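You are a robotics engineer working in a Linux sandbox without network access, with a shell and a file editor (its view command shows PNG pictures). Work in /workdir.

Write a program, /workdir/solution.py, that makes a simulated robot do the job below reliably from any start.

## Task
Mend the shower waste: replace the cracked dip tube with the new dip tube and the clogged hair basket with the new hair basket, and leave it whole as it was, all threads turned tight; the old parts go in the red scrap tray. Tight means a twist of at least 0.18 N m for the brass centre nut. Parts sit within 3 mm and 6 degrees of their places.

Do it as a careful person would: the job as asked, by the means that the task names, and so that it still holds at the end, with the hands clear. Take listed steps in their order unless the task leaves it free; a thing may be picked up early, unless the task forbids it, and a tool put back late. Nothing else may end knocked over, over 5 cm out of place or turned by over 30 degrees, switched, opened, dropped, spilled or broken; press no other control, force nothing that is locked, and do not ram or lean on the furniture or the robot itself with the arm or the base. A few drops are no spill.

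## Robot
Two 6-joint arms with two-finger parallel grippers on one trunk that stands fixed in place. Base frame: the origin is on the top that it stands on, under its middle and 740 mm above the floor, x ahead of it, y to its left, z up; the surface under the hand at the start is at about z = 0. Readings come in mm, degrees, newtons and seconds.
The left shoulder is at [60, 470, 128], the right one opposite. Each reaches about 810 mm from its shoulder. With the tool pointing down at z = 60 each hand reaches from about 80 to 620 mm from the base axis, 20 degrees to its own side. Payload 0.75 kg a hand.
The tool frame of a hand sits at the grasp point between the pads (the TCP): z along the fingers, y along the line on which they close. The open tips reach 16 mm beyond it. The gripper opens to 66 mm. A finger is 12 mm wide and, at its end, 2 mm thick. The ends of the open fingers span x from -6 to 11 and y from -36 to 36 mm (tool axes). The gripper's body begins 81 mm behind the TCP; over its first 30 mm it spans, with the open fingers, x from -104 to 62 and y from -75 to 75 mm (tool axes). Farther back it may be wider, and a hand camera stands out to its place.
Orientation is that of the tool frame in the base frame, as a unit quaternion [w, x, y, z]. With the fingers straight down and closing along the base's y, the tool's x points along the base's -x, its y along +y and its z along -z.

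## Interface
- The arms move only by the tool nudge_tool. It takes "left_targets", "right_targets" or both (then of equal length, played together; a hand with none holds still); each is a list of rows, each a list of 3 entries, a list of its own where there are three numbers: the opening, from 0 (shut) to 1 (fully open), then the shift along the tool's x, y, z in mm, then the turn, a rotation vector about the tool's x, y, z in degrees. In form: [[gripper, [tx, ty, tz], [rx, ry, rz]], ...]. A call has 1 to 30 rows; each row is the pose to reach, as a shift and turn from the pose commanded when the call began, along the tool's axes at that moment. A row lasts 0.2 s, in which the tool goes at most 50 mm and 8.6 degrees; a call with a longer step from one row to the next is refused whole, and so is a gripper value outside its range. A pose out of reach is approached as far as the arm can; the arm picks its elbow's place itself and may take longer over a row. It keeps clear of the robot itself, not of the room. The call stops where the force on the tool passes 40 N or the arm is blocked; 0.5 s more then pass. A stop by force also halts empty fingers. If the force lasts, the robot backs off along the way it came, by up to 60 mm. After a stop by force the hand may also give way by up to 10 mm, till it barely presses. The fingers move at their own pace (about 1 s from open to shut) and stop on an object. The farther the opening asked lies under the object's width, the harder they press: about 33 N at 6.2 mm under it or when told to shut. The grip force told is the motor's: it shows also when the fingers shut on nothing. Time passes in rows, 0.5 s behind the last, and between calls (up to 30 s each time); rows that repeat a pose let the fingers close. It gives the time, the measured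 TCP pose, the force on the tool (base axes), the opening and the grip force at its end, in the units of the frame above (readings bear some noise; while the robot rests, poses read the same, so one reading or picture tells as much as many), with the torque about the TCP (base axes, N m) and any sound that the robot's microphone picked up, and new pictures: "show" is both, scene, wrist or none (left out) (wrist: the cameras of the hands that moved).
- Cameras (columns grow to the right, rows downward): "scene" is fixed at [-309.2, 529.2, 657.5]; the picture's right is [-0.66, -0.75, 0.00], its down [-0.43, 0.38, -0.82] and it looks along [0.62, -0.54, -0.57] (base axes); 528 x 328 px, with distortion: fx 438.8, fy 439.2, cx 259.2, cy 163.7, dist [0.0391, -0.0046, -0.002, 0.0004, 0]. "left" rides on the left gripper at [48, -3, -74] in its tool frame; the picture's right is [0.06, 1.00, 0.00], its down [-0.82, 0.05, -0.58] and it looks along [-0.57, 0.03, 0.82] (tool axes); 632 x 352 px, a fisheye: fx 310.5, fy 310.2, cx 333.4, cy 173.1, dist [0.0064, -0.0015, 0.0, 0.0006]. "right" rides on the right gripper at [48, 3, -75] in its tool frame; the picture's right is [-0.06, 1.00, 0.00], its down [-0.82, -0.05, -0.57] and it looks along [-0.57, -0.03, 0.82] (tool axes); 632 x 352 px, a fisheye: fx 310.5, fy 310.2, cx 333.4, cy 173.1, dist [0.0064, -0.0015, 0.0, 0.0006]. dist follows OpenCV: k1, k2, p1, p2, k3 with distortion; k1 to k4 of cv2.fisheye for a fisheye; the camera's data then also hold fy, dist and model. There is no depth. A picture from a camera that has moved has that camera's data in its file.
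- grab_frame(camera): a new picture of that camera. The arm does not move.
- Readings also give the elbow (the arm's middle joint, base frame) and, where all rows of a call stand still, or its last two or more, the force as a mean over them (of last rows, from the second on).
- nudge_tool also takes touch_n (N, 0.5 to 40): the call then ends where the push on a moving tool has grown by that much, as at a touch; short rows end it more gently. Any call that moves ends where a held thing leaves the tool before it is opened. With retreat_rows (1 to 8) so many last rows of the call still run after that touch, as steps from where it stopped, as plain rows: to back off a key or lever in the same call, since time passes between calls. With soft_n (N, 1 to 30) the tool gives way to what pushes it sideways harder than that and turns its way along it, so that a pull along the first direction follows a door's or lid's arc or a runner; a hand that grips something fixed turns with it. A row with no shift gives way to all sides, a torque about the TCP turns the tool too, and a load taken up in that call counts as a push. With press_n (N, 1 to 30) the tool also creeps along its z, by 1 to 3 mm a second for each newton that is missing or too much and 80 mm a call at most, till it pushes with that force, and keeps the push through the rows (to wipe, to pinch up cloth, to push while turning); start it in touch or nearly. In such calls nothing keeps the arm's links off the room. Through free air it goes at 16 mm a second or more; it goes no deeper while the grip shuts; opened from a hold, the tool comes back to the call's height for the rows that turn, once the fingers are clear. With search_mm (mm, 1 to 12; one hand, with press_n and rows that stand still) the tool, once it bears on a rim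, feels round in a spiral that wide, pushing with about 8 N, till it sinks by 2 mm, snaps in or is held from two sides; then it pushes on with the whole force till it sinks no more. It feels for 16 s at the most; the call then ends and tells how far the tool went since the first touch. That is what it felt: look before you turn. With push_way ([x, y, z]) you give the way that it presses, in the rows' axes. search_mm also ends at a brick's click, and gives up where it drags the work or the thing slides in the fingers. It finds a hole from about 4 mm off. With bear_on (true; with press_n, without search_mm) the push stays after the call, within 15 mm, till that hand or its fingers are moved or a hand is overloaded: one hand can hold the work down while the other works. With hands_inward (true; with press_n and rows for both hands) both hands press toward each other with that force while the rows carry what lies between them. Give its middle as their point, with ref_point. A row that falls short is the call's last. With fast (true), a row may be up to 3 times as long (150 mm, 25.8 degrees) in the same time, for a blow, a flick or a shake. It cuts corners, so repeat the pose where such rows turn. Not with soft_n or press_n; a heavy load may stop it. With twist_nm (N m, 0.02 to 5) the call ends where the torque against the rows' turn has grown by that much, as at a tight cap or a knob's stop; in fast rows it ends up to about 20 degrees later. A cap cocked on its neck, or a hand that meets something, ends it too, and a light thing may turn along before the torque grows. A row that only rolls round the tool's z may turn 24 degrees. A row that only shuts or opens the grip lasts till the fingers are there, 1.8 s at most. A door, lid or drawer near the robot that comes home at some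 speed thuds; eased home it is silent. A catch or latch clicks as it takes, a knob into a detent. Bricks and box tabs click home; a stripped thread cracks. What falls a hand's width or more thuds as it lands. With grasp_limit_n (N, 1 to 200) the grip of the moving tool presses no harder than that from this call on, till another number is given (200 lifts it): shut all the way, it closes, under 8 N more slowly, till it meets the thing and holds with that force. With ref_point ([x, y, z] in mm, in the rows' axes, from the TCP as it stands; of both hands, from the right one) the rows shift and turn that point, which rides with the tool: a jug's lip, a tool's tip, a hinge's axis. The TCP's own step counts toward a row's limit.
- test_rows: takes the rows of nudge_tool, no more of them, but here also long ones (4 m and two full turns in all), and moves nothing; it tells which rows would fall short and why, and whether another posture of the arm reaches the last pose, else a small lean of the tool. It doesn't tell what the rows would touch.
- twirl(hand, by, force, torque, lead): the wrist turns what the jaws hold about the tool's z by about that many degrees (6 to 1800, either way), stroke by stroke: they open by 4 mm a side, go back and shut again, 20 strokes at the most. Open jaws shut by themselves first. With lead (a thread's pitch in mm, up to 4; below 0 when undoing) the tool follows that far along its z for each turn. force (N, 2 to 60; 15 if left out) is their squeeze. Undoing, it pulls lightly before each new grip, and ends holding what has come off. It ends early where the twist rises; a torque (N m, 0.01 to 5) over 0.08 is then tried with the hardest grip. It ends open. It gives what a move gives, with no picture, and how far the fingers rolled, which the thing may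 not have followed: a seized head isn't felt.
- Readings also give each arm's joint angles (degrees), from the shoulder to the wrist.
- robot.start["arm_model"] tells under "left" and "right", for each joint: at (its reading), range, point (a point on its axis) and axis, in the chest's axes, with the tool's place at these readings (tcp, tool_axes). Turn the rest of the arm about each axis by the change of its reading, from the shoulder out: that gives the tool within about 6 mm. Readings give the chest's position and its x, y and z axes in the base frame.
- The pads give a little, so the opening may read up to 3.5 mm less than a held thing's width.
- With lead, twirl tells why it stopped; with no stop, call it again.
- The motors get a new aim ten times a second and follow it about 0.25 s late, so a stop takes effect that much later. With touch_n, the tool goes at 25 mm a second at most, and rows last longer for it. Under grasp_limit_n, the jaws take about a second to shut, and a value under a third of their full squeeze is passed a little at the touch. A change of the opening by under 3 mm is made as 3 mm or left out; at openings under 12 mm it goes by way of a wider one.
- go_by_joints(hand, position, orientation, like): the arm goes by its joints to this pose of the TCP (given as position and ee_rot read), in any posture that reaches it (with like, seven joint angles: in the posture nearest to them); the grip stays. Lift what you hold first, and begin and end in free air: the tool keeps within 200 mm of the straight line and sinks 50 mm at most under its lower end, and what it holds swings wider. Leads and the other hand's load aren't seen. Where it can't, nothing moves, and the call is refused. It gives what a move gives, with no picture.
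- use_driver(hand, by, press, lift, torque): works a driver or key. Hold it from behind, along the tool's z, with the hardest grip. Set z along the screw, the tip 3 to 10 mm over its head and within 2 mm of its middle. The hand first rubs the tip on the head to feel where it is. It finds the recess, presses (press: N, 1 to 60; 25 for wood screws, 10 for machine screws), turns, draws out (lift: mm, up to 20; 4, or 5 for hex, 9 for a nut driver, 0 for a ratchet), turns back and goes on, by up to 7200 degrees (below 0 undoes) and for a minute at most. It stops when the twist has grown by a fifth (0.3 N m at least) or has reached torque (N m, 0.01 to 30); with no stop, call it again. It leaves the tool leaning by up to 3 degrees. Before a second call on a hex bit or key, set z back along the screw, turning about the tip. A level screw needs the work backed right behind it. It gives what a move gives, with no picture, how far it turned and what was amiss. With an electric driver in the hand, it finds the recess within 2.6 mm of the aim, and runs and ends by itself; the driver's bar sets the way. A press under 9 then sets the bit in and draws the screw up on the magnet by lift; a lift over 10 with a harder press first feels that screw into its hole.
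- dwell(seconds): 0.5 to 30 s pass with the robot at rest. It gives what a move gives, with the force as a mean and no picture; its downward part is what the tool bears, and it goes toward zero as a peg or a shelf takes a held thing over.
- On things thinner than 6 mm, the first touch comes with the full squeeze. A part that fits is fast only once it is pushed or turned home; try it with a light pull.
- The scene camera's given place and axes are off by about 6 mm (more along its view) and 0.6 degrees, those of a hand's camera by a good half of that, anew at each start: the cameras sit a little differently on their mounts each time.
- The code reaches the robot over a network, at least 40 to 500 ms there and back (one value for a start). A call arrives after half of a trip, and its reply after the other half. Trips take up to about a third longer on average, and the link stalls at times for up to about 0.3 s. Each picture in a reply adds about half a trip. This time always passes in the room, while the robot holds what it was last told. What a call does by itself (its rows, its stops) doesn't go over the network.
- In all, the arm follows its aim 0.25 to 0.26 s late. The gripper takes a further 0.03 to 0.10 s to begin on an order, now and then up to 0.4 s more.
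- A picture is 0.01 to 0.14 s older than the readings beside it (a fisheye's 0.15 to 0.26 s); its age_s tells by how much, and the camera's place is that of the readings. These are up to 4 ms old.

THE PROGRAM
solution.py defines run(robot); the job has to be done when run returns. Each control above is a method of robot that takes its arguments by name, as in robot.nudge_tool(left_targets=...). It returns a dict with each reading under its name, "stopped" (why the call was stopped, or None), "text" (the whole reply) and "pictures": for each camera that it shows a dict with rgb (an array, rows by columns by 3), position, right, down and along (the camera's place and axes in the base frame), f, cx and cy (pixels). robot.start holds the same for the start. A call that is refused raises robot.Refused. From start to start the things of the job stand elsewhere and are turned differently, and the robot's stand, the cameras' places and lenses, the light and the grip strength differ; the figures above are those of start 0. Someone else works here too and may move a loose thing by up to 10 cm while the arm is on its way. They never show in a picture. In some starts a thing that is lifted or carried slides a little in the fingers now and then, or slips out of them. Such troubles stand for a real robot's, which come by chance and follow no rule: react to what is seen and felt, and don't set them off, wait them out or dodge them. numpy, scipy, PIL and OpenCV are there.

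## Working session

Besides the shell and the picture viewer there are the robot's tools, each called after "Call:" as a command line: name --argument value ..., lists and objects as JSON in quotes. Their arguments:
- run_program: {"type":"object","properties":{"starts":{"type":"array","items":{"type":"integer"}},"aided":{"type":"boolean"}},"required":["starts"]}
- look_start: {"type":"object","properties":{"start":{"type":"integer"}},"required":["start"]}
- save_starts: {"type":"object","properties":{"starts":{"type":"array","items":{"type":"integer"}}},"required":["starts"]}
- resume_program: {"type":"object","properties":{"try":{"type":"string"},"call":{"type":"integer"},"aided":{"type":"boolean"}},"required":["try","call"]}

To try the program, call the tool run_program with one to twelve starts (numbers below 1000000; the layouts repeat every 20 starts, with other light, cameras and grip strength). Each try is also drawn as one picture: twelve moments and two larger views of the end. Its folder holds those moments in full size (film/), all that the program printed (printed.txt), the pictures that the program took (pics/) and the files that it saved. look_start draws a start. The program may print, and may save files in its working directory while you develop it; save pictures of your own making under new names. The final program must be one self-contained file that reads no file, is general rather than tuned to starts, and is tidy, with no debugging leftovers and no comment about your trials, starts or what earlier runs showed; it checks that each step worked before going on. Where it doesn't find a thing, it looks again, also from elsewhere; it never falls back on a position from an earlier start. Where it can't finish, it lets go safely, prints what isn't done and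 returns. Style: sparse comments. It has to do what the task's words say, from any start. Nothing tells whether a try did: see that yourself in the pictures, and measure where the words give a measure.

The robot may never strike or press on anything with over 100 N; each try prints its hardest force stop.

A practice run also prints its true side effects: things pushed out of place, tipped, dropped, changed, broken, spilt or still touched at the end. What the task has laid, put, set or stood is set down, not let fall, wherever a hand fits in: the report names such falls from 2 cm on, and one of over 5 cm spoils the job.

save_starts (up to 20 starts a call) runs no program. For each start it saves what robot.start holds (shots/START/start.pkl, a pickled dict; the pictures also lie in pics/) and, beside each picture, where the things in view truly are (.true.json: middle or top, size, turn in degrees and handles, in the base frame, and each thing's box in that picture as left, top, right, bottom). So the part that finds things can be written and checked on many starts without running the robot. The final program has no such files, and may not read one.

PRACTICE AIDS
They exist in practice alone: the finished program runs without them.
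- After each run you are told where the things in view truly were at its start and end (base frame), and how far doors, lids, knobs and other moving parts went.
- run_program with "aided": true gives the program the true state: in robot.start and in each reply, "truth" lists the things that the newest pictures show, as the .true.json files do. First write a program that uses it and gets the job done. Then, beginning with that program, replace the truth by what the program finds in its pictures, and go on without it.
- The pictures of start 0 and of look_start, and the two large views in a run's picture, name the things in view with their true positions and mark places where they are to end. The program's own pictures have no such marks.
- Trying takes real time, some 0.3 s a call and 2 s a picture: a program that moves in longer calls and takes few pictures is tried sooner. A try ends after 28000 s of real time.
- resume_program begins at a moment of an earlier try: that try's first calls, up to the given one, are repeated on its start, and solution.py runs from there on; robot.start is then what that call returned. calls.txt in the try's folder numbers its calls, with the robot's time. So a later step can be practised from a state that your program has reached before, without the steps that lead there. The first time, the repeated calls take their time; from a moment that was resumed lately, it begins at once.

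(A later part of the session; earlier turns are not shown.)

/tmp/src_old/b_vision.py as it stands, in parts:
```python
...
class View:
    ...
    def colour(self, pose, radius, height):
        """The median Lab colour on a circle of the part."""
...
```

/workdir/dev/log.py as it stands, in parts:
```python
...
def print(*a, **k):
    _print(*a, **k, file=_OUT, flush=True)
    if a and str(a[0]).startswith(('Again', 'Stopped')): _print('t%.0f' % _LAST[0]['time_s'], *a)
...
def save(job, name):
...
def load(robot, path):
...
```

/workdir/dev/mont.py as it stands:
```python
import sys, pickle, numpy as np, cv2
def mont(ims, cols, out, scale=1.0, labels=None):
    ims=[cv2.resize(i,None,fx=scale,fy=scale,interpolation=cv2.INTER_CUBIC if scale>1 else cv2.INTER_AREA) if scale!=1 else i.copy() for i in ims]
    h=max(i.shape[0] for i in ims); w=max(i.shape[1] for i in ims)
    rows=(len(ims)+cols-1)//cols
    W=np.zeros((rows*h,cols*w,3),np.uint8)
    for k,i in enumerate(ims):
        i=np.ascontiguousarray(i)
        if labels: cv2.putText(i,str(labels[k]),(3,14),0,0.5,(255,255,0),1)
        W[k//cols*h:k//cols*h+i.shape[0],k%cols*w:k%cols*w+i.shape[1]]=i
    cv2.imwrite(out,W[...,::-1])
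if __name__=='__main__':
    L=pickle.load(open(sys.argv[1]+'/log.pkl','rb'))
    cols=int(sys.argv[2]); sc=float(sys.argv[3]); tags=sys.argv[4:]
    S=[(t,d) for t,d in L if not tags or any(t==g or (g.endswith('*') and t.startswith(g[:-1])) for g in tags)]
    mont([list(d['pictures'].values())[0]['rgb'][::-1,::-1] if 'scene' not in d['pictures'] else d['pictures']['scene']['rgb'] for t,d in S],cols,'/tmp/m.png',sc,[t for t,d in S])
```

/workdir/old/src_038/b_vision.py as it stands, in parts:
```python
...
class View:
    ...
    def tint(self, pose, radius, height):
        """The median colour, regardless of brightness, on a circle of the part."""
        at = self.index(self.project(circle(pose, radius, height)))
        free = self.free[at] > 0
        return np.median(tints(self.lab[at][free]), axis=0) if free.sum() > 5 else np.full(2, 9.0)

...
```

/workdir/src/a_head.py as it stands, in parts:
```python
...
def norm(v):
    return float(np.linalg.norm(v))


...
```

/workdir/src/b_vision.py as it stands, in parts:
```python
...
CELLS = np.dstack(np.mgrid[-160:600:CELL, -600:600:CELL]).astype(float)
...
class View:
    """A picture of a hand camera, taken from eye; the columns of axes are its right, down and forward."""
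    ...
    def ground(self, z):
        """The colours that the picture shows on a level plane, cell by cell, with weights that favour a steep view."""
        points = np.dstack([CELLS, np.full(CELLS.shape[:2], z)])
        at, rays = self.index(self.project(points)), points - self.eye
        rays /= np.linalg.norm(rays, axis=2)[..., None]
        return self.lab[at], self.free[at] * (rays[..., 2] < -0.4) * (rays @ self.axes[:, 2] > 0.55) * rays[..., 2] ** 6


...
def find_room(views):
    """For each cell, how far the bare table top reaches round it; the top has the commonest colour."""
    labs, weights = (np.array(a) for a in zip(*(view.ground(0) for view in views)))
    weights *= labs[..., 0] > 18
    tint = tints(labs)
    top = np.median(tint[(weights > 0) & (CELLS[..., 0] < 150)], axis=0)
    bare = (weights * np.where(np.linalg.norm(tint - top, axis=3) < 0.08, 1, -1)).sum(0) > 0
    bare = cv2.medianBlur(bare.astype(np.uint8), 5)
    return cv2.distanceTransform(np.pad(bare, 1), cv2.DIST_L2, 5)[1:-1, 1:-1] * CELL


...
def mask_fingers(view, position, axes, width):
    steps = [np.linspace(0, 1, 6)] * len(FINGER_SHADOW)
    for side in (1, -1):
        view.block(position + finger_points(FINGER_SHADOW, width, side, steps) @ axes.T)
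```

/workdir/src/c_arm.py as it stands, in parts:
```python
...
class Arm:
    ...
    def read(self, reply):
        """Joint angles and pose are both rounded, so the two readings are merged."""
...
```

View /tmp/m.png

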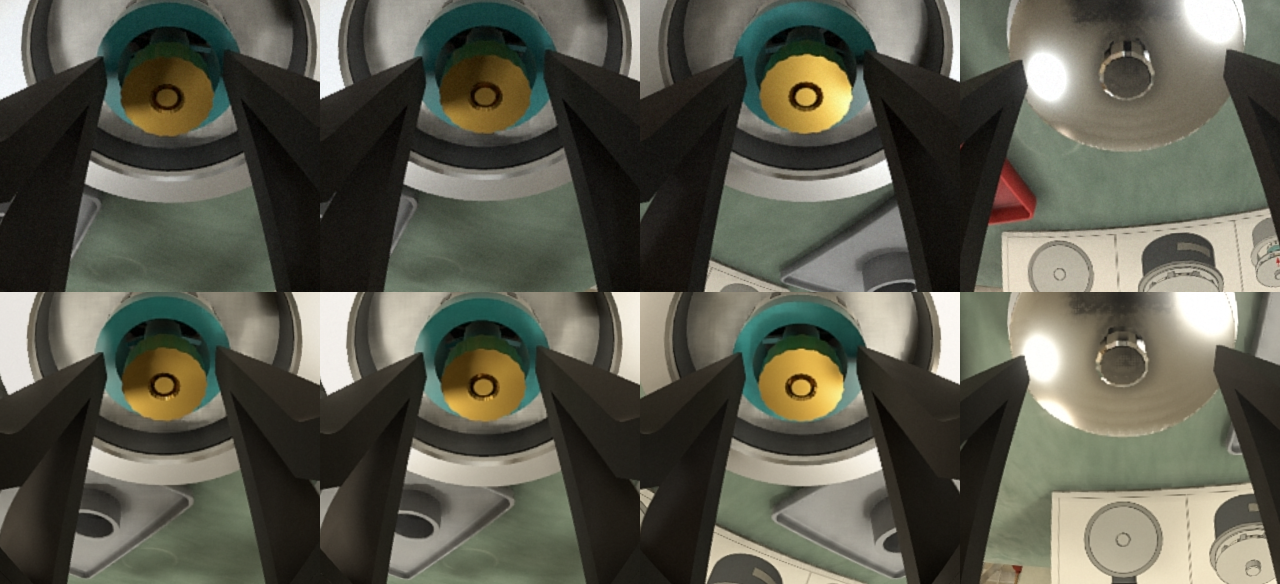

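Call:
run_program --starts '[112,113,114,115,116,117,118,119,2340,5782,9125,40368]'

```text
start 112: the program ran to its end; ended at 784 s after 407 calls; force stops 0; side effects: none; picture: runs/044_start112/film.png
truly, at the start (base frame, mm): shower waste body middle [201.0, 6.0, 45.0], turned -86.0 degrees; new dip tube middle [261.0, 274.0, 29.0], turned -119.0 degrees; new hair basket middle [146.0, 245.0, 19.0], turned 126.0 degrees; chrome waste cover middle [191.0, 6.0, 90.0], turned -86.0 degrees; red scrap tray top [197.0, -252.0, 4.0], turned -59.0 degrees; tap grease tub middle [380.0, -560.0, 20.0], turned -110.0 degrees; waste spares tray middle [225.0, 235.0, 19.0], turned -90.0 degrees; shower waste leaflet middle [480.0, 13.0, 133.0], turned -90.0 degrees; red scrap tray middle [197.0, -252.0, 14.0], turned -59.0 degrees
truly, at the end (base frame, mm): shower waste body middle [200.0, 9.0, 45.0], turned -87.0 degrees; chrome waste cover middle [190.0, 8.0, 90.0], turned -86.0 degrees; cracked dip tube middle [244.0, -215.0, 28.0], turned -106.0 degrees; clogged hair basket middle [156.0, -274.0, 19.0], turned -96.0 degrees; red scrap tray top [197.0, -252.0, 4.0], turned -59.0 degrees; red scrap tray middle [197.0, -252.0, 14.0], turned -59.0 degrees; waste spares tray middle [225.0, 235.0, 19.0], turned -90.0 degrees; thread tape reel middle [362.0, 557.0, 23.0], turned -90.0 degrees; tap grease tub middle [380.0, -560.0, 20.0], turned -110.0 degrees; thread tape reel middle [360.0, 560.0, 8.0], turned -90.0 degrees

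start 113: the program ran to its end; ended at 737 s after 442 calls; force stops 0; side effects: none; picture: runs/044_start113/film.png
truly, at the start (base frame, mm): shower waste body middle [348.0, 12.0, 45.0], turned -106.0 degrees; new dip tube middle [361.0, 246.0, 30.0], turned -91.0 degrees; new hair basket middle [246.0, 228.0, 21.0], turned -91.0 degrees; chrome waste cover middle [338.0, 15.0, 90.0], turned -106.0 degrees; red scrap tray top [271.0, -235.0, 4.0], turned -83.0 degrees; waste spares tray middle [317.0, 267.0, 19.0], turned -91.0 degrees; red scrap tray middle [271.0, -235.0, 14.0], turned -83.0 degrees; shower waste leaflet middle [571.0, 3.0, 133.0], turned -90.0 degrees
truly, at the end (base frame, mm): shower waste body middle [343.0, 17.0, 45.0], turned -109.0 degrees; new dip tube middle [334.0, 20.0, 42.0], turned -116.0 degrees; new hair basket middle [334.0, 20.0, 60.0], turned -101.0 degrees; chrome waste cover middle [334.0, 20.0, 90.0], turned -106.0 degrees; cracked dip tube middle [320.0, -213.0, 28.0], turned -122.0 degrees; clogged hair basket middle [218.0, -233.0, 19.0], turned -112.0 degrees; red scrap tray top [271.0, -235.0, 4.0], turned -83.0 degrees; red scrap tray middle [271.0, -235.0, 14.0], turned -83.0 degrees; waste spares tray middle [317.0, 267.0, 19.0], turned -91.0 degrees; tap grease tub middle [480.0, -510.0, 20.0], turned -110.0 degrees

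start 114: the program ran to its end; ended at 915 s after 459 calls; force stops 0; side effects: none; picture: runs/044_start114/film.png
truly, at the start (base frame, mm): shower waste body middle [365.0, 11.0, 45.0], turned -93.0 degrees; new dip tube middle [358.0, 238.0, 30.0], turned -95.0 degrees; new hair basket middle [253.0, 290.0, 19.0], turned 153.0 degrees; chrome waste cover middle [354.0, 12.0, 90.0], turned -93.0 degrees; red scrap tray top [275.0, -191.0, 4.0], turned -84.0 degrees; red scrap tray middle [275.0, -191.0, 14.0], turned -84.0 degrees; waste spares tray middle [315.0, 262.0, 19.0], turned -95.0 degrees; shower waste leaflet middle [577.0, 0.0, 133.0], turned -92.0 degrees
truly, at the end (base frame, mm): shower waste body middle [362.0, 15.0, 45.0], turned -93.0 degrees; new dip tube middle [352.0, 16.0, 42.0], turned -116.0 degrees; new hair basket middle [352.0, 16.0, 60.0], turned 166.0 degrees; chrome waste cover middle [351.0, 16.0, 90.0], turned -92.0 degrees; cracked dip tube middle [319.0, -180.0, 28.0], turned -103.0 degrees; clogged hair basket middle [231.0, -189.0, 19.0], turned -85.0 degrees; red scrap tray top [275.0, -191.0, 4.0], turned -84.0 degrees; red scrap tray middle [275.0, -191.0, 14.0], turned -84.0 degrees; waste spares tray middle [315.0, 262.0, 19.0], turned -95.0 degrees; thread tape reel middle [462.0, 557.0, 23.0], turned -90.0 degrees

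start 115: the program ran to its end; ended at 729 s after 416 calls; force stops 0; side effects: none; picture: runs/044_start115/film.png
truly, at the start (base frame, mm): shower waste body middle [294.0, 8.0, 45.0], turned -87.0 degrees; new dip tube middle [307.0, 240.0, 30.0], turned -95.0 degrees; new hair basket middle [220.0, 293.0, 19.0], turned 1.0 degrees; chrome waste cover middle [284.0, 7.0, 90.0], turned -87.0 degrees; red scrap tray top [255.0, -202.0, 4.0], turned -97.0 degrees; shower waste leaflet middle [521.0, 53.0, 133.0], turned -91.0 degrees; red scrap tray middle [255.0, -202.0, 14.0], turned -97.0 degrees; waste spares tray middle [264.0, 264.0, 19.0], turned -95.0 degrees
truly, at the end (base frame, mm): shower waste body middle [292.0, 10.0, 45.0], turned -88.0 degrees; new dip tube middle [282.0, 10.0, 42.0], turned -118.0 degrees; new hair basket middle [281.0, 10.0, 60.0], turned -17.0 degrees; chrome waste cover middle [282.0, 9.0, 90.0], turned -84.0 degrees; cracked dip tube middle [300.0, -195.0, 28.0], turned -104.0 degrees; clogged hair basket middle [208.0, -194.0, 19.0], turned -90.0 degrees; red scrap tray top [255.0, -202.0, 4.0], turned -97.0 degrees; waste spares tray middle [264.0, 264.0, 19.0], turned -95.0 degrees; red scrap tray middle [255.0, -202.0, 14.0], turned -97.0 degrees; tap grease tub middle [430.0, -510.0, 20.0], turned -110.0 degrees; thread tape reel middle [412.0, 607.0, 23.0], turned -90.0 degrees; thread tape reel middle [410.0, 610.0, 8.0], turned -90.0 degrees

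start 116: the program ran to its end; ended at 841 s after 436 calls; force stops 0; side effects: none; picture: runs/044_start116/film.png
truly, at the start (base frame, mm): shower waste body middle [354.0, 11.0, 45.0], turned -100.0 degrees; new dip tube middle [356.0, 234.0, 30.0], turned -89.0 degrees; new hair basket middle [261.0, 275.0, 19.0], turned -158.0 degrees; chrome waste cover middle [344.0, 13.0, 90.0], turned -100.0 degrees; red scrap tray top [265.0, -251.0, 4.0], turned -73.0 degrees; waste spares tray middle [310.0, 254.0, 19.0], turned -89.0 degrees; red scrap tray middle [265.0, -251.0, 14.0], turned -73.0 degrees; shower waste leaflet middle [569.0, 4.0, 133.0], turned -93.0 degrees
truly, at the end (base frame, mm): shower waste body middle [354.0, 12.0, 45.0], turned -100.0 degrees; new dip tube middle [344.0, 13.0, 42.0], turned -105.0 degrees; new hair basket middle [343.0, 13.0, 60.0], turned -173.0 degrees; chrome waste cover middle [344.0, 13.0, 90.0], turned -101.0 degrees; cracked dip tube middle [320.0, -223.0, 28.0], turned -117.0 degrees; clogged hair basket middle [222.0, -257.0, 19.0], turned -109.0 degrees; red scrap tray top [265.0, -251.0, 4.0], turned -73.0 degrees; red scrap tray middle [265.0, -251.0, 14.0], turned -73.0 degrees; waste spares tray middle [310.0, 254.0, 19.0], turned -89.0 degrees; thread tape reel middle [462.0, 557.0, 23.0], turned -90.0 degrees; thread tape reel middle [460.0, 560.0, 8.0], turned -90.0 degrees

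start 117: the program ran to its end; ended at 887 s after 422 calls; force stops 0; side effects: none; picture: runs/044_start117/film.png
truly, at the start (base frame, mm): shower waste body middle [263.0, -2.0, 45.0], turned -113.0 degrees; new dip tube middle [320.0, 215.0, 30.0], turned -90.0 degrees; new hair basket middle [205.0, 195.0, 21.0], turned -90.0 degrees; chrome waste cover middle [254.0, 3.0, 90.0], turned -113.0 degrees; red scrap tray top [254.0, -267.0, 4.0], turned -116.0 degrees; waste spares tray middle [275.0, 235.0, 19.0], turned -90.0 degrees; shower waste leaflet middle [522.0, -5.0, 133.0], turned -90.0 degrees; red scrap tray middle [254.0, -267.0, 14.0], turned -116.0 degrees
truly, at the end (base frame, mm): shower waste body middle [263.0, 0.0, 45.0], turned -114.0 degrees; new dip tube middle [254.0, 4.0, 42.0], turned -114.0 degrees; new hair basket middle [254.0, 4.0, 60.0], turned -97.0 degrees; chrome waste cover middle [254.0, 4.0, 90.0], turned -112.0 degrees; cracked dip tube middle [291.0, -275.0, 28.0], turned -143.0 degrees; clogged hair basket middle [209.0, -237.0, 19.0], turned -125.0 degrees; red scrap tray top [254.0, -267.0, 4.0], turned -116.0 degrees; red scrap tray middle [254.0, -267.0, 14.0], turned -116.0 degrees; waste spares tray middle [275.0, 236.0, 19.0], turned -90.0 degrees; thread tape reel middle [412.0, 557.0, 23.0], turned -90.0 degrees; thread tape reel middle [410.0, 560.0, 8.0], turned -90.0 degrees; tap grease tub middle [430.0, -560.0, 20.0], turned -110.0 degrees

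start 118: the program ran to its end; ended at 812 s after 439 calls; force stops 0; side effects: none; picture: runs/044_start118/film.png
truly, at the start (base frame, mm): shower waste body middle [249.0, 43.0, 45.0], turned -109.0 degrees; new dip tube middle [362.0, 328.0, 28.0], turned -102.0 degrees; new hair basket middle [256.0, 302.0, 19.0], turned -82.0 degrees; chrome waste cover middle [240.0, 46.0, 90.0], turned -109.0 degrees; red scrap tray top [308.0, -236.0, 4.0], turned -83.0 degrees; waste spares tray middle [297.0, 279.0, 19.0], turned -99.0 degrees; red scrap tray middle [308.0, -236.0, 14.0], turned -83.0 degrees; shower waste leaflet middle [569.0, 90.0, 133.0], turned -89.0 degrees; thread tape reel middle [462.0, 607.0, 23.0], turned -90.0 degrees; thread tape reel middle [460.0, 610.0, 8.0], turned -90.0 degrees
truly, at the end (base frame, mm): shower waste body middle [249.0, 43.0, 45.0], turned -108.0 degrees; chrome waste cover middle [239.0, 46.0, 90.0], turned -109.0 degrees; cracked dip tube middle [362.0, -220.0, 28.0], turned -140.0 degrees; clogged hair basket middle [263.0, -238.0, 19.0], turned -131.0 degrees; red scrap tray top [308.0, -236.0, 4.0], turned -83.0 degrees; waste spares tray middle [297.0, 279.0, 19.0], turned -99.0 degrees; red scrap tray middle [308.0, -236.0, 14.0], turned -83.0 degrees; tap grease tub middle [480.0, -510.0, 20.0], turned -110.0 degrees

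start 119: the program ran to its end; ended at 722 s after 427 calls; force stops 0; side effects: none; picture: runs/044_start119/film.png
truly, at the start (base frame, mm): shower waste body middle [268.0, 22.0, 45.0], turned -97.0 degrees; new dip tube middle [326.0, 303.0, 28.0], turned 13.0 degrees; new hair basket middle [319.0, 187.0, 19.0], turned -78.0 degrees; chrome waste cover middle [257.0, 23.0, 90.0], turned -97.0 degrees; red scrap tray top [260.0, -191.0, 4.0], turned -100.0 degrees; waste spares tray middle [325.0, 235.0, 19.0], turned -90.0 degrees; shower waste leaflet middle [573.0, -36.0, 133.0], turned -91.0 degrees; red scrap tray middle [260.0, -191.0, 14.0], turned -100.0 degrees; thread tape reel middle [462.0, 557.0, 23.0], turned -90.0 degrees; thread tape reel middle [460.0, 560.0, 8.0], turned -90.0 degrees
truly, at the end (base frame, mm): shower waste body middle [268.0, 21.0, 45.0], turned -96.0 degrees; new dip tube middle [257.0, 22.0, 42.0], turned -22.0 degrees; chrome waste cover middle [257.0, 22.0, 90.0], turned -97.0 degrees; cracked dip tube middle [302.0, -188.0, 28.0], turned -119.0 degrees; clogged hair basket middle [213.0, -175.0, 19.0], turned 173.0 degrees; red scrap tray top [260.0, -191.0, 4.0], turned -100.0 degrees; red scrap tray middle [260.0, -191.0, 14.0], turned -100.0 degrees; waste spares tray middle [325.0, 235.0, 19.0], turned -90.0 degrees; thread tape reel middle [462.0, 557.0, 23.0], turned -90.0 degrees; thread tape reel middle [460.0, 560.0, 8.0], turned -90.0 degrees

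start 2340: the program ran to its end; ended at 735 s after 422 calls; force stops 0; side effects: none; picture: runs/044_start2340/film.png
truly, at the start (base frame, mm): shower waste body middle [285.0, -32.0, 45.0], turned -95.0 degrees; new dip tube middle [269.0, 302.0, 28.0], turned -171.0 degrees; new hair basket middle [263.0, 166.0, 19.0], turned -88.0 degrees; chrome waste cover middle [275.0, -31.0, 90.0], turned -95.0 degrees; cracked dip tube middle [275.0, -31.0, 42.0], turned -95.0 degrees; red scrap tray top [252.0, -283.0, 4.0], turned -108.0 degrees; red scrap tray middle [252.0, -283.0, 14.0], turned -108.0 degrees; shower waste leaflet middle [533.0, -52.0, 133.0], turned -90.0 degrees; waste spares tray middle [275.0, 235.0, 19.0], turned -90.0 degrees
truly, at the end (base frame, mm): shower waste body middle [286.0, -31.0, 45.0], turned -96.0 degrees; new dip tube middle [277.0, -30.0, 42.0], turned 160.0 degrees; new hair basket middle [276.0, -29.0, 60.0], turned -100.0 degrees; brass centre nut middle [276.0, -30.0, 82.0], turned -112.0 degrees; chrome waste cover middle [276.0, -30.0, 90.0], turned -95.0 degrees; cracked dip tube middle [291.0, -291.0, 28.0], turned -123.0 degrees; clogged hair basket middle [204.0, -264.0, 19.0], turned -107.0 degrees; red scrap tray top [252.0, -283.0, 4.0], turned -108.0 degrees; red scrap tray middle [252.0, -283.0, 14.0], turned -108.0 degrees; waste spares tray middle [275.0, 235.0, 19.0], turned -90.0 degrees; thread tape reel middle [412.0, 557.0, 23.0], turned -90.0 degrees; thread tape reel middle [410.0, 560.0, 8.0], turned -90.0 degrees; tap grease tub middle [430.0, -560.0, 20.0], turned -110.0 degrees

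start 5782: the program ran to its end; ended at 823 s after 408 calls; force stops 0; side effects: none; picture: runs/044_start5782/film.png
truly, at the start (base frame, mm): shower waste body middle [354.0, -116.0, 45.0], turned -70.0 degrees; new dip tube middle [362.0, 187.0, 29.0], turned -21.0 degrees; new hair basket middle [250.0, 154.0, 19.0], turned -1.0 degrees; chrome waste cover middle [345.0, -120.0, 90.0], turned -70.0 degrees; red scrap tray top [288.0, -349.0, 4.0], turned -87.0 degrees; waste spares tray middle [302.0, 144.0, 19.0], turned -88.0 degrees; red scrap tray middle [288.0, -349.0, 14.0], turned -87.0 degrees; shower waste leaflet middle [570.0, -100.0, 133.0], turned -90.0 degrees; tap grease tub middle [480.0, -660.0, 20.0], turned -110.0 degrees
truly, at the end (base frame, mm): shower waste body middle [357.0, -115.0, 45.0], turned -70.0 degrees; new dip tube middle [347.0, -118.0, 42.0], turned -40.0 degrees; new hair basket middle [347.0, -119.0, 60.0], turned 42.0 degrees; brass centre nut middle [347.0, -118.0, 82.0], turned -72.0 degrees; chrome waste cover middle [347.0, -118.0, 90.0], turned -71.0 degrees; cracked dip tube middle [356.0, -333.0, 28.0], turned -96.0 degrees; clogged hair basket middle [245.0, -341.0, 19.0], turned -88.0 degrees; red scrap tray middle [288.0, -349.0, 14.0], turned -87.0 degrees; waste spares tray middle [302.0, 144.0, 19.0], turned -88.0 degrees; thread tape reel middle [462.0, 457.0, 23.0], turned -90.0 degrees; thread tape reel middle [460.0, 460.0, 8.0], turned -90.0 degrees

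start 9125: the program ran to its end; ended at 159 s after 74 calls; force stops 0; side effects: none; picture: runs/044_start9125/film.png
truly, at the start (base frame, mm): shower waste body middle [158.0, -14.0, 45.0], turned -94.0 degrees; new dip tube middle [266.0, 227.0, 30.0], turned -90.0 degrees; new hair basket middle [151.0, 206.0, 21.0], turned -90.0 degrees; chrome waste cover middle [148.0, -13.0, 90.0], turned -94.0 degrees; red scrap tray top [183.0, -254.0, 4.0], turned -99.0 degrees; shower waste leaflet middle [483.0, 43.0, 133.0], turned -90.0 degrees; waste spares tray middle [221.0, 247.0, 19.0], turned -90.0 degrees; red scrap tray middle [183.0, -254.0, 14.0], turned -99.0 degrees; thread tape reel middle [362.0, 557.0, 23.0], turned -90.0 degrees; thread tape reel middle [360.0, 560.0, 8.0], turned -90.0 degrees
truly, at the end (base frame, mm): shower waste body middle [158.0, -14.0, 45.0], turned -94.0 degrees; new dip tube middle [266.0, 227.0, 30.0], turned -90.0 degrees; new hair basket middle [151.0, 206.0, 21.0], turned -90.0 degrees; chrome waste cover middle [148.0, -14.0, 91.0], turned -94.0 degrees; cracked dip tube middle [148.0, -14.0, 42.0], turned -94.0 degrees; clogged hair basket middle [148.0, -14.0, 60.0], turned -94.0 degrees; red scrap tray top [183.0, -254.0, 4.0], turned -99.0 degrees; red scrap tray middle [183.0, -254.0, 14.0], turned -99.0 degrees; waste spares tray middle [221.0, 247.0, 19.0], turned -90.0 degrees; tap grease tub middle [380.0, -560.0, 20.0], turned -110.0 degrees; shower waste leaflet middle [483.0, 43.0, 133.0], turned -90.0 degrees
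Stopped, as there is no room for the cover. Not done: take off the cover, undo the nut, scrap the clogged basket, scrap the cracked tube, fit the new tube, fit the new basket, tighten the nut, put on the cover.

start 40368: the program ran to its end; ended at 911 s after 455 calls; force stops 0; side effects: none; picture: runs/044_start40368/film.png
truly, at the start (base frame, mm): shower waste body middle [295.0, -52.0, 45.0], turned -59.0 degrees; new dip tube middle [256.0, 255.0, 28.0], turned 85.0 degrees; new hair basket middle [267.0, 127.0, 19.0], turned 37.0 degrees; chrome waste cover middle [286.0, -57.0, 90.0], turned -59.0 degrees; red scrap tray top [278.0, -327.0, 4.0], turned -68.0 degrees; waste spares tray middle [255.0, 191.0, 19.0], turned -82.0 degrees; red scrap tray middle [278.0, -327.0, 14.0], turned -68.0 degrees; shower waste leaflet middle [573.0, -72.0, 133.0], turned -88.0 degrees
truly, at the end (base frame, mm): shower waste body middle [292.0, -54.0, 45.0], turned -57.0 degrees; new dip tube middle [284.0, -59.0, 42.0], turned 66.0 degrees; new hair basket middle [284.0, -59.0, 60.0], turned 58.0 degrees; brass centre nut middle [283.0, -59.0, 82.0], turned -71.0 degrees; chrome waste cover middle [283.0, -59.0, 90.0], turned -59.0 degrees; cracked dip tube middle [324.0, -295.0, 28.0], turned -87.0 degrees; clogged hair basket middle [238.0, -341.0, 19.0], turned -84.0 degrees; red scrap tray top [278.0, -327.0, 4.0], turned -68.0 degrees; red scrap tray middle [278.0, -327.0, 14.0], turned -68.0 degrees; waste spares tray middle [255.0, 191.0, 19.0], turned -82.0 degrees; thread tape reel middle [462.0, 507.0, 23.0], turned -90.0 degrees; thread tape reel middle [460.0, 510.0, 8.0], turned -90.0 degrees
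```

```bash
cd /workdir; for d in runs/044_*; do echo "== $d: $(cat $d/printed.txt)"; done; ls runs/044_start9125/pics/*.png | xargs -n1 basename | tr '\n' ' '; cat runs/044_start9125/calls.txt | tr '\n' ';' | sed 's/ s nudge_tool//g'; python3 - <<'E'
import cv2,glob,numpy as np
fs=sorted(f for f in glob.glob('/workdir/runs/044_start9125/pics/*.png') if 'scene' not in f)
t=[]
for f in fs[14:26]:
    im=cv2.resize(cv2.imread(f),None,fx=0.75,fy=0.75); cv2.putText(im,f.split('/')[-1],(4,16),0,0.55,(0,255,255),1); t.append(im)
while len(t)%3: t.append(0*t[0])
cv2.imwrite('/tmp/m.png',np.vstack([np.hstack(t[i:i+3]) for i in range(0,len(t),3)]))
E
```

```text
== runs/044_start112: 
== runs/044_start113: 
== runs/044_start114: 
== runs/044_start115: 
== runs/044_start116: 
== runs/044_start117: 
== runs/044_start118: 
== runs/044_start119: 
== runs/044_start2340: 
== runs/044_start40368: 
== runs/044_start5782: 
== runs/044_start9125: Stopped, as there is no room for the cover. Not done: take off the cover, undo the nut, scrap the clogged basket, scrap the cracked tube, fit the new tube, fit the new basket, tighten the nut, put on the cover.
000_left.png 000_right.png 000_scene.png 002_left.png 005_left.png 007_left.png 010_left.png 012_right.png 015_right.png 017_right.png 020_right.png 023_left.png 026_left.png 029_left.png 033_right.png 036_right.png 039_right.png 043_left.png 045_left.png 048_right.png 050_right.png 054_right.png 060_left.png 064_left.png 067_right.png 073_right.png 1 2.8;2 3.6;3 6.0;4 6.8;5 9.4;6 10.3;7 15.2;8 16.1;9 18.0;10 18.9;11 21.3;12 22.1;13 24.7;14 25.5;15 30.5;16 31.4;17 40.6;18 41.5;19 45.6;20 46.5;21 51.0;22 51.9;23 55.8;24 59.3;25 60.2;26 64.4;27 65.2;28 69.6;29 70.5;30 73.9;31 83.2;32 84.0;33 86.4;34 87.3;35 90.2;36 91.1;37 93.4;38 94.3;39 97.3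;40 100.8;41 101.7;42 103.4;43 107.0;44 110.6;45 111.5;46 113.4;47 115.1;48 116.3;49 117.2;50 118.9;51 119.8;52 121.5;53 122.7;54 125.0;55 126.3;56 127.2;57 128.7;58 130.0;59 131.0;60 132.3;61 133.6;62 135.3;63 139.0;64 142.4;65 145.6;66 146.5;67 148.1;68 149.0;69 150.4;70 151.2;71 152.3;72 153.4;73 154.9;74 158.9;
```

View /tmp/m.png

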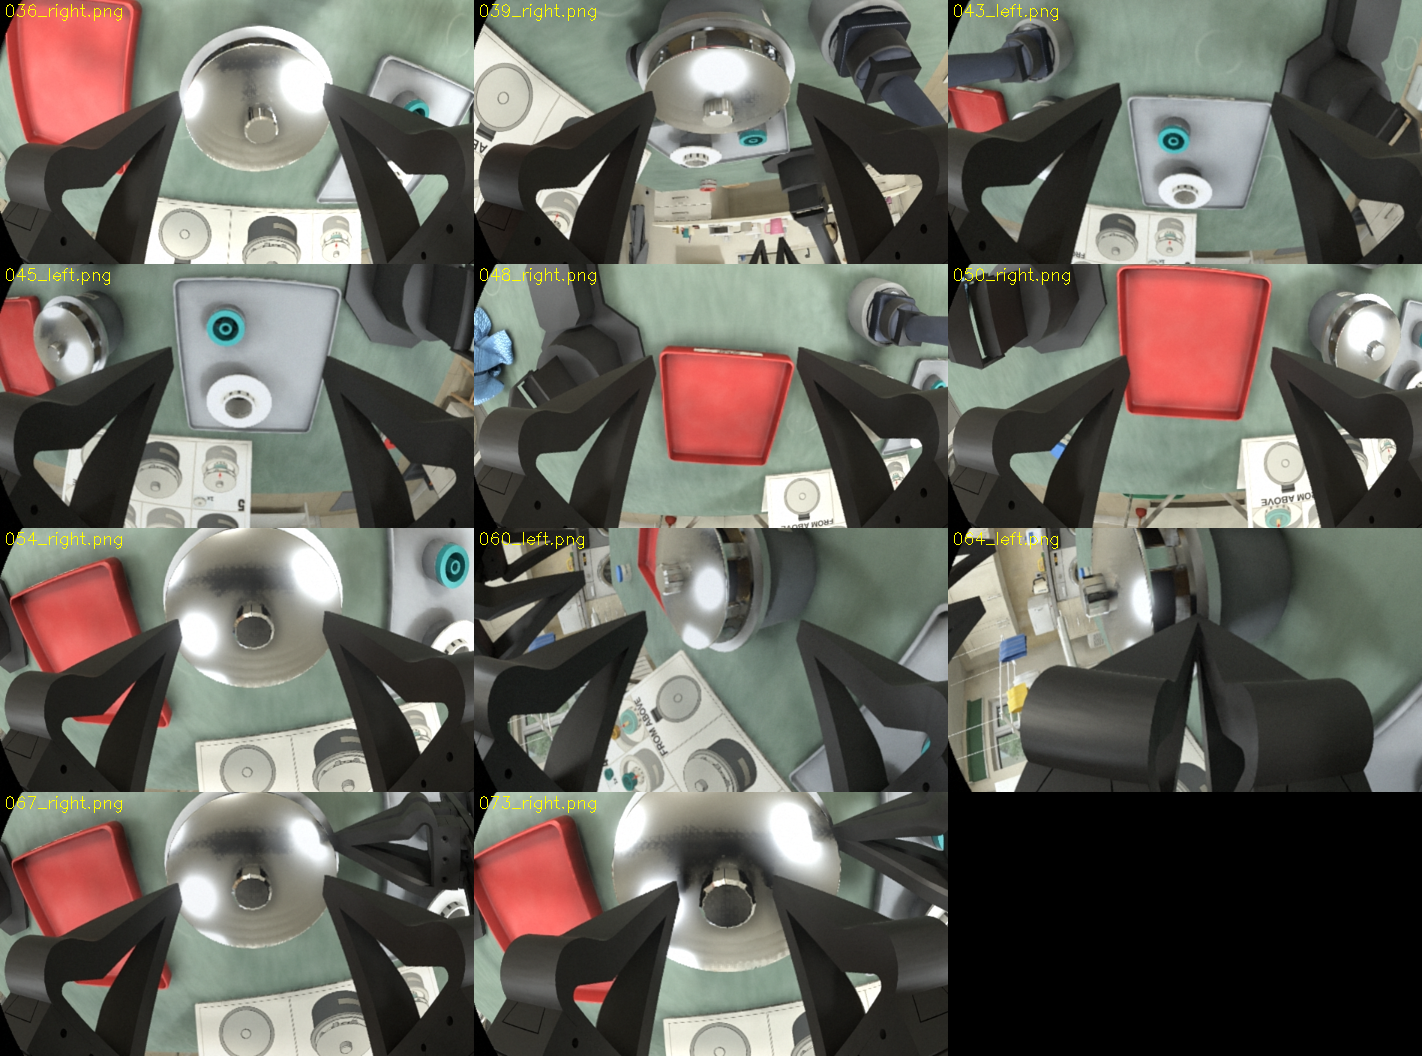

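View /workdir/runs/044_start9125/film.png

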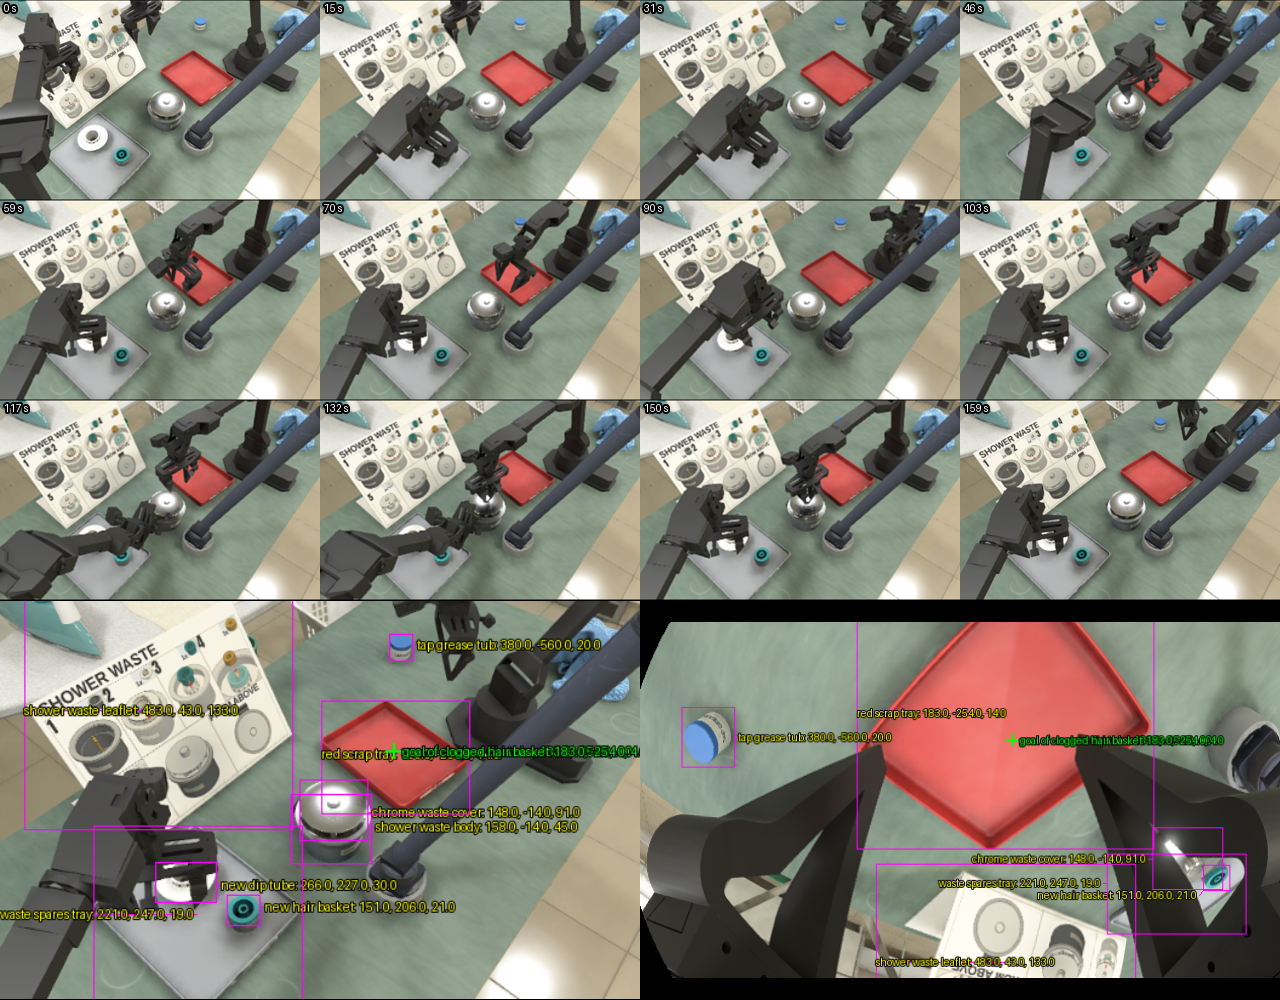

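```bash
cd /workdir; cat dev/vis.py | head -30; cat runs/044_start9125/pics/048_right.json; cat > dev/t_room.py <<'E'
exec(open('/workdir/dev/vis.py').read())
import json,glob
from PIL import Image
def jview(f):
    j=json.load(open(f[:-4]+'.json')); j=j.get('camera',j) if isinstance(j.get('camera'),dict) else j
    pic=dict(rgb=np.array(Image.open(f).convert('RGB')),f=j['f'],fy=j['fy'],cx=j['cx'],cy=j['cy'],dist=j['dist'])
    return View(pic,np.array(j['position']),np.column_stack([j[k] for k in ('right','down','along')]))
E
```

```text
import sys,pickle,time,json,glob; sys.path.insert(0,'/workdir/dev')
exec(open('/workdir/src/a_head.py').read()+open('/workdir/src/b_vision.py').read()+open('/workdir/src/c_arm.py').read())
from mont import mont
from cam import draw
np.set_printoptions(precision=2,suppress=True,linewidth=170)
def tool(d,h):
    q=d[h+'_ee_rot']; return np.array(d[h+'_position']),Rotation.from_quat([q[1],q[2],q[3],q[0]]).as_matrix()
def overlay(v,items,sc=2,g=.8,crop=True,mask=True,pad=15):
    im=(255*(v.rgb/255.)**g).astype(np.uint8)
    if mask: im[v.free==0]=im[v.free==0]*.7+np.array([0,0,60])
    im=cv2.resize(im,None,fx=sc,fy=sc,interpolation=cv2.INTER_CUBIC); U=[]
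    for (sh,p),col in zip(items,[(255,0,255),(255,255,0),(0,255,255),(255,0,0)]):
        pts,_,_=v.outline(sh,p,pitch=6); uv=v.project(p.foot+pts@swing(UP,p.axis).T); draw(im,uv,col,sc,True); U.append(uv)
    if crop and U:
        U=np.vstack(U); lo=(np.clip(U.min(0)-pad,0,[600,320])*sc).astype(int); hi=(np.maximum(U.max(0)+pad,30)*sc).astype(int); im=im[lo[1]:hi[1],lo[0]:hi[0]]
    return im[::-1,::-1]
def start_truth(st):
    out={}
    for f in glob.glob(f'/workdir/shots/{st%20}/pics/*.true.json'):
        for t in json.load(open(f))['things']:
            if 'centre' in t: out[t['name']]=t
    return out
{"position": [-61.9, -238.0, 322.0], "right": [0.022, 0.9982, -0.0554], "down": [0.8188, 0.0137, 0.5739], "along": [0.5736, -0.058, -0.8171], "f": 310.5, "cx": 333.4, "cy": 173.1, "fy": 310.2, "dist": [0.0064, -0.0015, 0.0, 0.0006], "model": "fisheye", "age_s": 0.202}
```

```bash
cd /workdir; ls runs/*/s1.pkl | wc -l; python3 - <<'E'
import pickle,glob,numpy as np
CELL=4; CELLS=np.dstack(np.mgrid[-160:600:CELL,-600:600:CELL]).astype(float)
for f in sorted(glob.glob('runs/03[6-9]*/s1.pkl')+glob.glob('runs/04*/s1.pkl')):
    st,_=pickle.load(open(f,'rb'))
    side=1 if st['worker'][1]=='left' else -1
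    w=st['waste.pose'][1]; d=lambda p: np.linalg.norm(CELLS-np.array(p)[:2],axis=2)
    room=np.minimum(st['room'],d(w)-66)
    ok=(d([0,0])>=150)&(abs(d([60,470*side])-350)<=125)
    r=room*ok; k=r.argmax()
    cost=d([70,200*side])+10*np.maximum(0,78-room); cost[~ok|(room<63)]=np.inf
    print(f.split('/')[1],st['worker'][1],w[:2].round(),'best room %.0f at'%r.max(),CELLS.reshape(-1,2)[k],'chosen',CELLS.reshape(-1,2)[cost.argmin()],'%.0f'%room.flat[cost.argmin()])
E
```

```text
62
037_start0 right [283. -32.] best room 109 at [  64. -148.] chosen [  68. -200.] 91
037_start10 right [205. -62.] best room 117 at [  76. -192.] chosen [  68. -200.] 112
037_start2 right [ 346. -122.] best room 131 at [ 124. -136.] chosen [  68. -200.] 119
037_start3 left [327.  59.] best room 120 at [ 80. 152.] chosen [ 68. 200.] 108
037_start4 right [334. -60.] best room 123 at [ 120. -112.] chosen [  68. -200.] 82
037_start5 right [152. -12.] best room 140 at [ 460. -388.] chosen [  16. -152.] 66
037_start8 right [285. -60.] best room 131 at [ 100. -148.] chosen [  68. -200.] 104
037_start9 right [294. -15.] best room 114 at [  68. -148.] chosen [  68. -200.] 104
038_start1 right [203. -27.] best room 113 at [  68. -144.] chosen [  68. -200.] 112
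038_start11 right [243. -59.] best room 136 at [  88. -200.] chosen [  68. -200.] 116
038_start12 left [190.   7.] best room 72 at [ 20. 244.] chosen [ 24. 208.] 72
038_start13 left [337.  15.] best room 116 at [ 72. 144.] chosen [ 68. 200.] 112
038_start14 left [359.  12.] best room 119 at [ 68. 244.] chosen [ 68. 200.] 116
038_start15 left [278.   6.] best room 104 at [496. 420.] chosen [ 48. 212.] 78
038_start16 left [348.  10.] best room 120 at [ 68. 244.] chosen [ 68. 200.] 116
038_start17 left [264.   1.] best room 108 at [492. 432.] chosen [ 68. 200.] 92
038_start18 left [239.  46.] best room 109 at [ 64. 136.] chosen [ 68. 200.] 88
038_start6 left [312.  37.] best room 124 at [ 76. 132.] chosen [ 68. 200.] 116
038_start7 right [271. -15.] best room 105 at [ 492. -432.] chosen [  60. -200.] 80
038_start8 right [285. -60.] best room 132 at [ 100. -148.] chosen [  68. -200.] 104
039_start20 right [284. -32.] best room 112 at [  56. -152.] chosen [  68. -200.] 88
039_start21 right [201. -27.] best room 112 at [  64. -244.] chosen [  68. -200.] 108
039_start23 left [328.  58.] best room 125 at [ 76. 156.] chosen [ 68. 200.] 120
039_start24 right [333. -59.] best room 120 at [ 116. -116.] chosen [  68. -200.] 82
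039_start25 right [151. -13.] best room 105 at [ 492. -440.] chosen [ 384. -408.] 78
039_start27 right [271. -16.] best room 108 at [ 492. -440.] chosen [  60. -200.] 80
039_start29 right [292. -14.] best room 116 at [  60. -156.] chosen [  68. -200.] 100
039_start30 right [202. -63.] best room 120 at [  68. -200.] chosen [  68. -200.] 120
040_start19 left [251.  24.] best room 120 at [ 68. 148.] chosen [ 68. 200.] 120
040_start22 right [ 346. -122.] best room 132 at [  84. -164.] chosen [  68. -200.] 116
040_start26 left [312.  36.] best room 120 at [ 72. 148.] chosen [ 68. 200.] 116
040_start28 right [283. -59.] best room 132 at [ 104. -144.] chosen [  68. -200.] 104
041_start0 right [283. -32.] best room 108 at [  64. -152.] chosen [  68. -200.] 90
041_start1 right [204. -26.] best room 112 at [  64. -244.] chosen [  68. -200.] 112
041_start10 right [203. -62.] best room 117 at [  76. -196.] chosen [  68. -200.] 112
041_start11 right [243. -59.] best room 136 at [  88. -200.] chosen [  68. -200.] 116
041_start14 left [359.  12.] best room 120 at [ 68. 236.] chosen [ 68. 200.] 116
041_start17 left [263.   1.] best room 108 at [492. 432.] chosen [ 68. 200.] 92
041_start2 right [ 345. -121.] best room 131 at [ 124. -136.] chosen [  68. -200.] 119
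041_start3 left [327.  59.] best room 120 at [ 80. 152.] chosen [ 68. 200.] 108
041_start4 right [334. -59.] best room 123 at [ 120. -112.] chosen [  68. -200.] 82
041_start5 right [152. -12.] best room 141 at [ 456. -392.] chosen [  16. -176.] 64
041_start7 right [272. -15.] best room 105 at [ 492. -432.] chosen [  64. -200.] 80
041_start9 right [294. -14.] best room 114 at [  68. -144.] chosen [  68. -200.] 101
042_start0 right [283. -33.] best room 109 at [  64. -144.] chosen [  68. -200.] 90
042_start1 right [205. -26.] best room 113 at [  68. -244.] chosen [  68. -200.] 112
042_start17 left [264.   1.] best room 108 at [492. 436.] chosen [ 68. 200.] 92
042_start2 right [ 344. -121.] best room 132 at [ 120. -136.] chosen [  68. -200.] 119
042_start3 left [327.  58.] best room 121 at [ 80. 152.] chosen [ 68. 200.] 108
042_start4 right [334. -60.] best room 123 at [ 124. -108.] chosen [  68. -200.] 82
042_start5 right [152. -12.] best room 140 at [ 460. -392.] chosen [  16. -152.] 66
042_start7 right [272. -16.] best room 105 at [ 492. -432.] chosen [  60. -200.] 80
```

```bash
cd /workdir; cat >> dev/t_room.py <<'E'
def rview(f):
    v=jview(f)
    cam=np.array([48,-3 if 'left' in f else 3,-74.5]); s=1 if 'left' in f else -1
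    G=Rotation.from_matrix(np.column_stack([[0.06*s,1,0],[-0.82,0.05*s,-0.575],[-0.57,0.03*s,0.82]])).as_matrix()
    axes=v.axes@G.T; mask_fingers(v,v.eye-axes@cam,axes,66); return v
def ortho(views):
    labs,w=(np.array(a) for a in zip(*(v.ground(0) for v in views)))
    k=w.argmax(0); lab=np.take_along_axis(labs,k[None,...,None],0)[0]
    return (cv2.cvtColor(lab.astype(np.float32),cv2.COLOR_Lab2RGB)*255*(w.max(0)>0)[...,None]).astype(np.uint8)
def panel(views,room):
    o=ortho(views); o2=o.copy(); o2[room==0]=o2[room==0]*0.4+np.array([0,0,120]); o2[room>=63]=(255,255,0)
    return np.hstack([cv2.resize(x[::-1,::-1],None,fx=2.2,fy=2.2) for x in (o,o2)])
if __name__=='__main__':
    fs=sorted(f for f in glob.glob(sys.argv[1]+'/pics/*.png') if 'scene' not in f)
    V=[rview(f) for f in fs[2:20]]
    out=[panel(vs,find_room(vs)) for vs in (V[14:18],V[:8]+V[14:18])]
    Image.fromarray(np.vstack(out)).save('/tmp/m.png')
E
python3 dev/t_room.py runs/044_start9125
```

```text
(no output)
```

View /tmp/m.png

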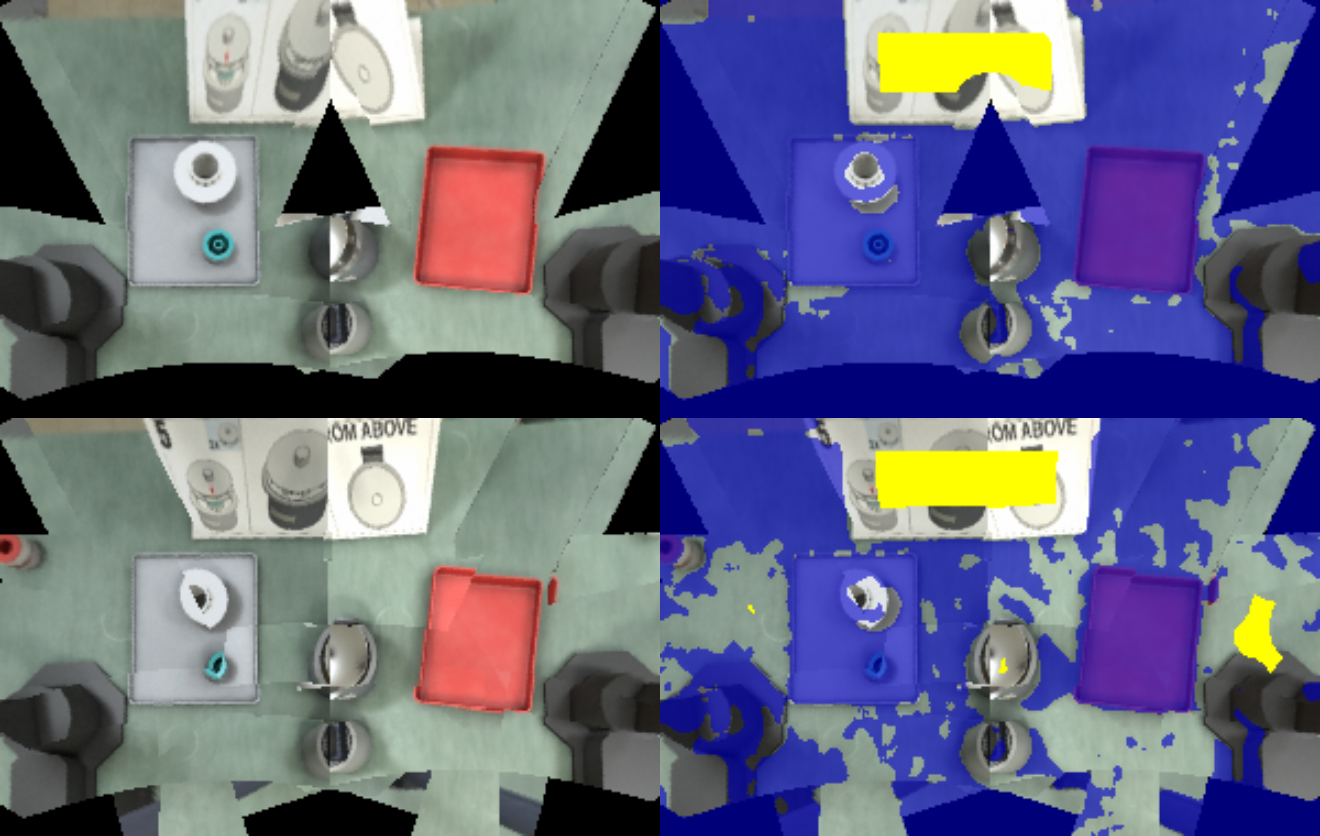

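```bash
cd /workdir; python3 - <<'E'
def edit(p,pairs):
    s=open(p).read()
    for a,b in pairs:
        assert s.count(a)==1,(a,s.count(a)); s=s.replace(a,b)
    open(p,'w').write(s)
edit('src/b_vision.py',[('''round it; the top has the commonest colour."""''','''round it; the top's colour is taken beside the robot's post."""'''),
('''    top = np.median(tint[(weights > 0) & (CELLS[..., 0] < 150)], axis=0)''','''    top = np.median(tint[(weights > 0) & (abs(abs(CELLS) - [0, 210]) < [50, 120]).all(2)], axis=0)''')])
E
cat > dev/t_room2.py <<'E'
__name__='x'
exec(open('/workdir/dev/t_room.py').read())
out=[]
for d in sorted(glob.glob(sys.argv[1]+'*')):
    fs=sorted(f for f in glob.glob(d+'/pics/*.png') if 'scene' not in f)
    n=int(sys.argv[2]); V=[rview(f) for f in fs[16:16+2*n]]
    room=np.maximum(find_room(V[:n]),find_room(V[n:]))
    o=ortho(V); o[room==0]=o[room==0]*0.4+np.array([0,0,120]); o[room>=63]=(255,255,0)
    o=np.ascontiguousarray(o[::-1,::-1]); cv2.putText(o,d.split('start')[1],(130,14),0,0.5,(255,0,0),1); out.append(o)
while len(out)%5: out.append(0*out[0])
Image.fromarray(np.vstack([np.hstack(out[i:i+5]) for i in range(0,len(out),5)])).save('/tmp/m.png')
E
python3 dev/t_room2.py 'runs/04[34]_' 2
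```

```text
(no output)
```

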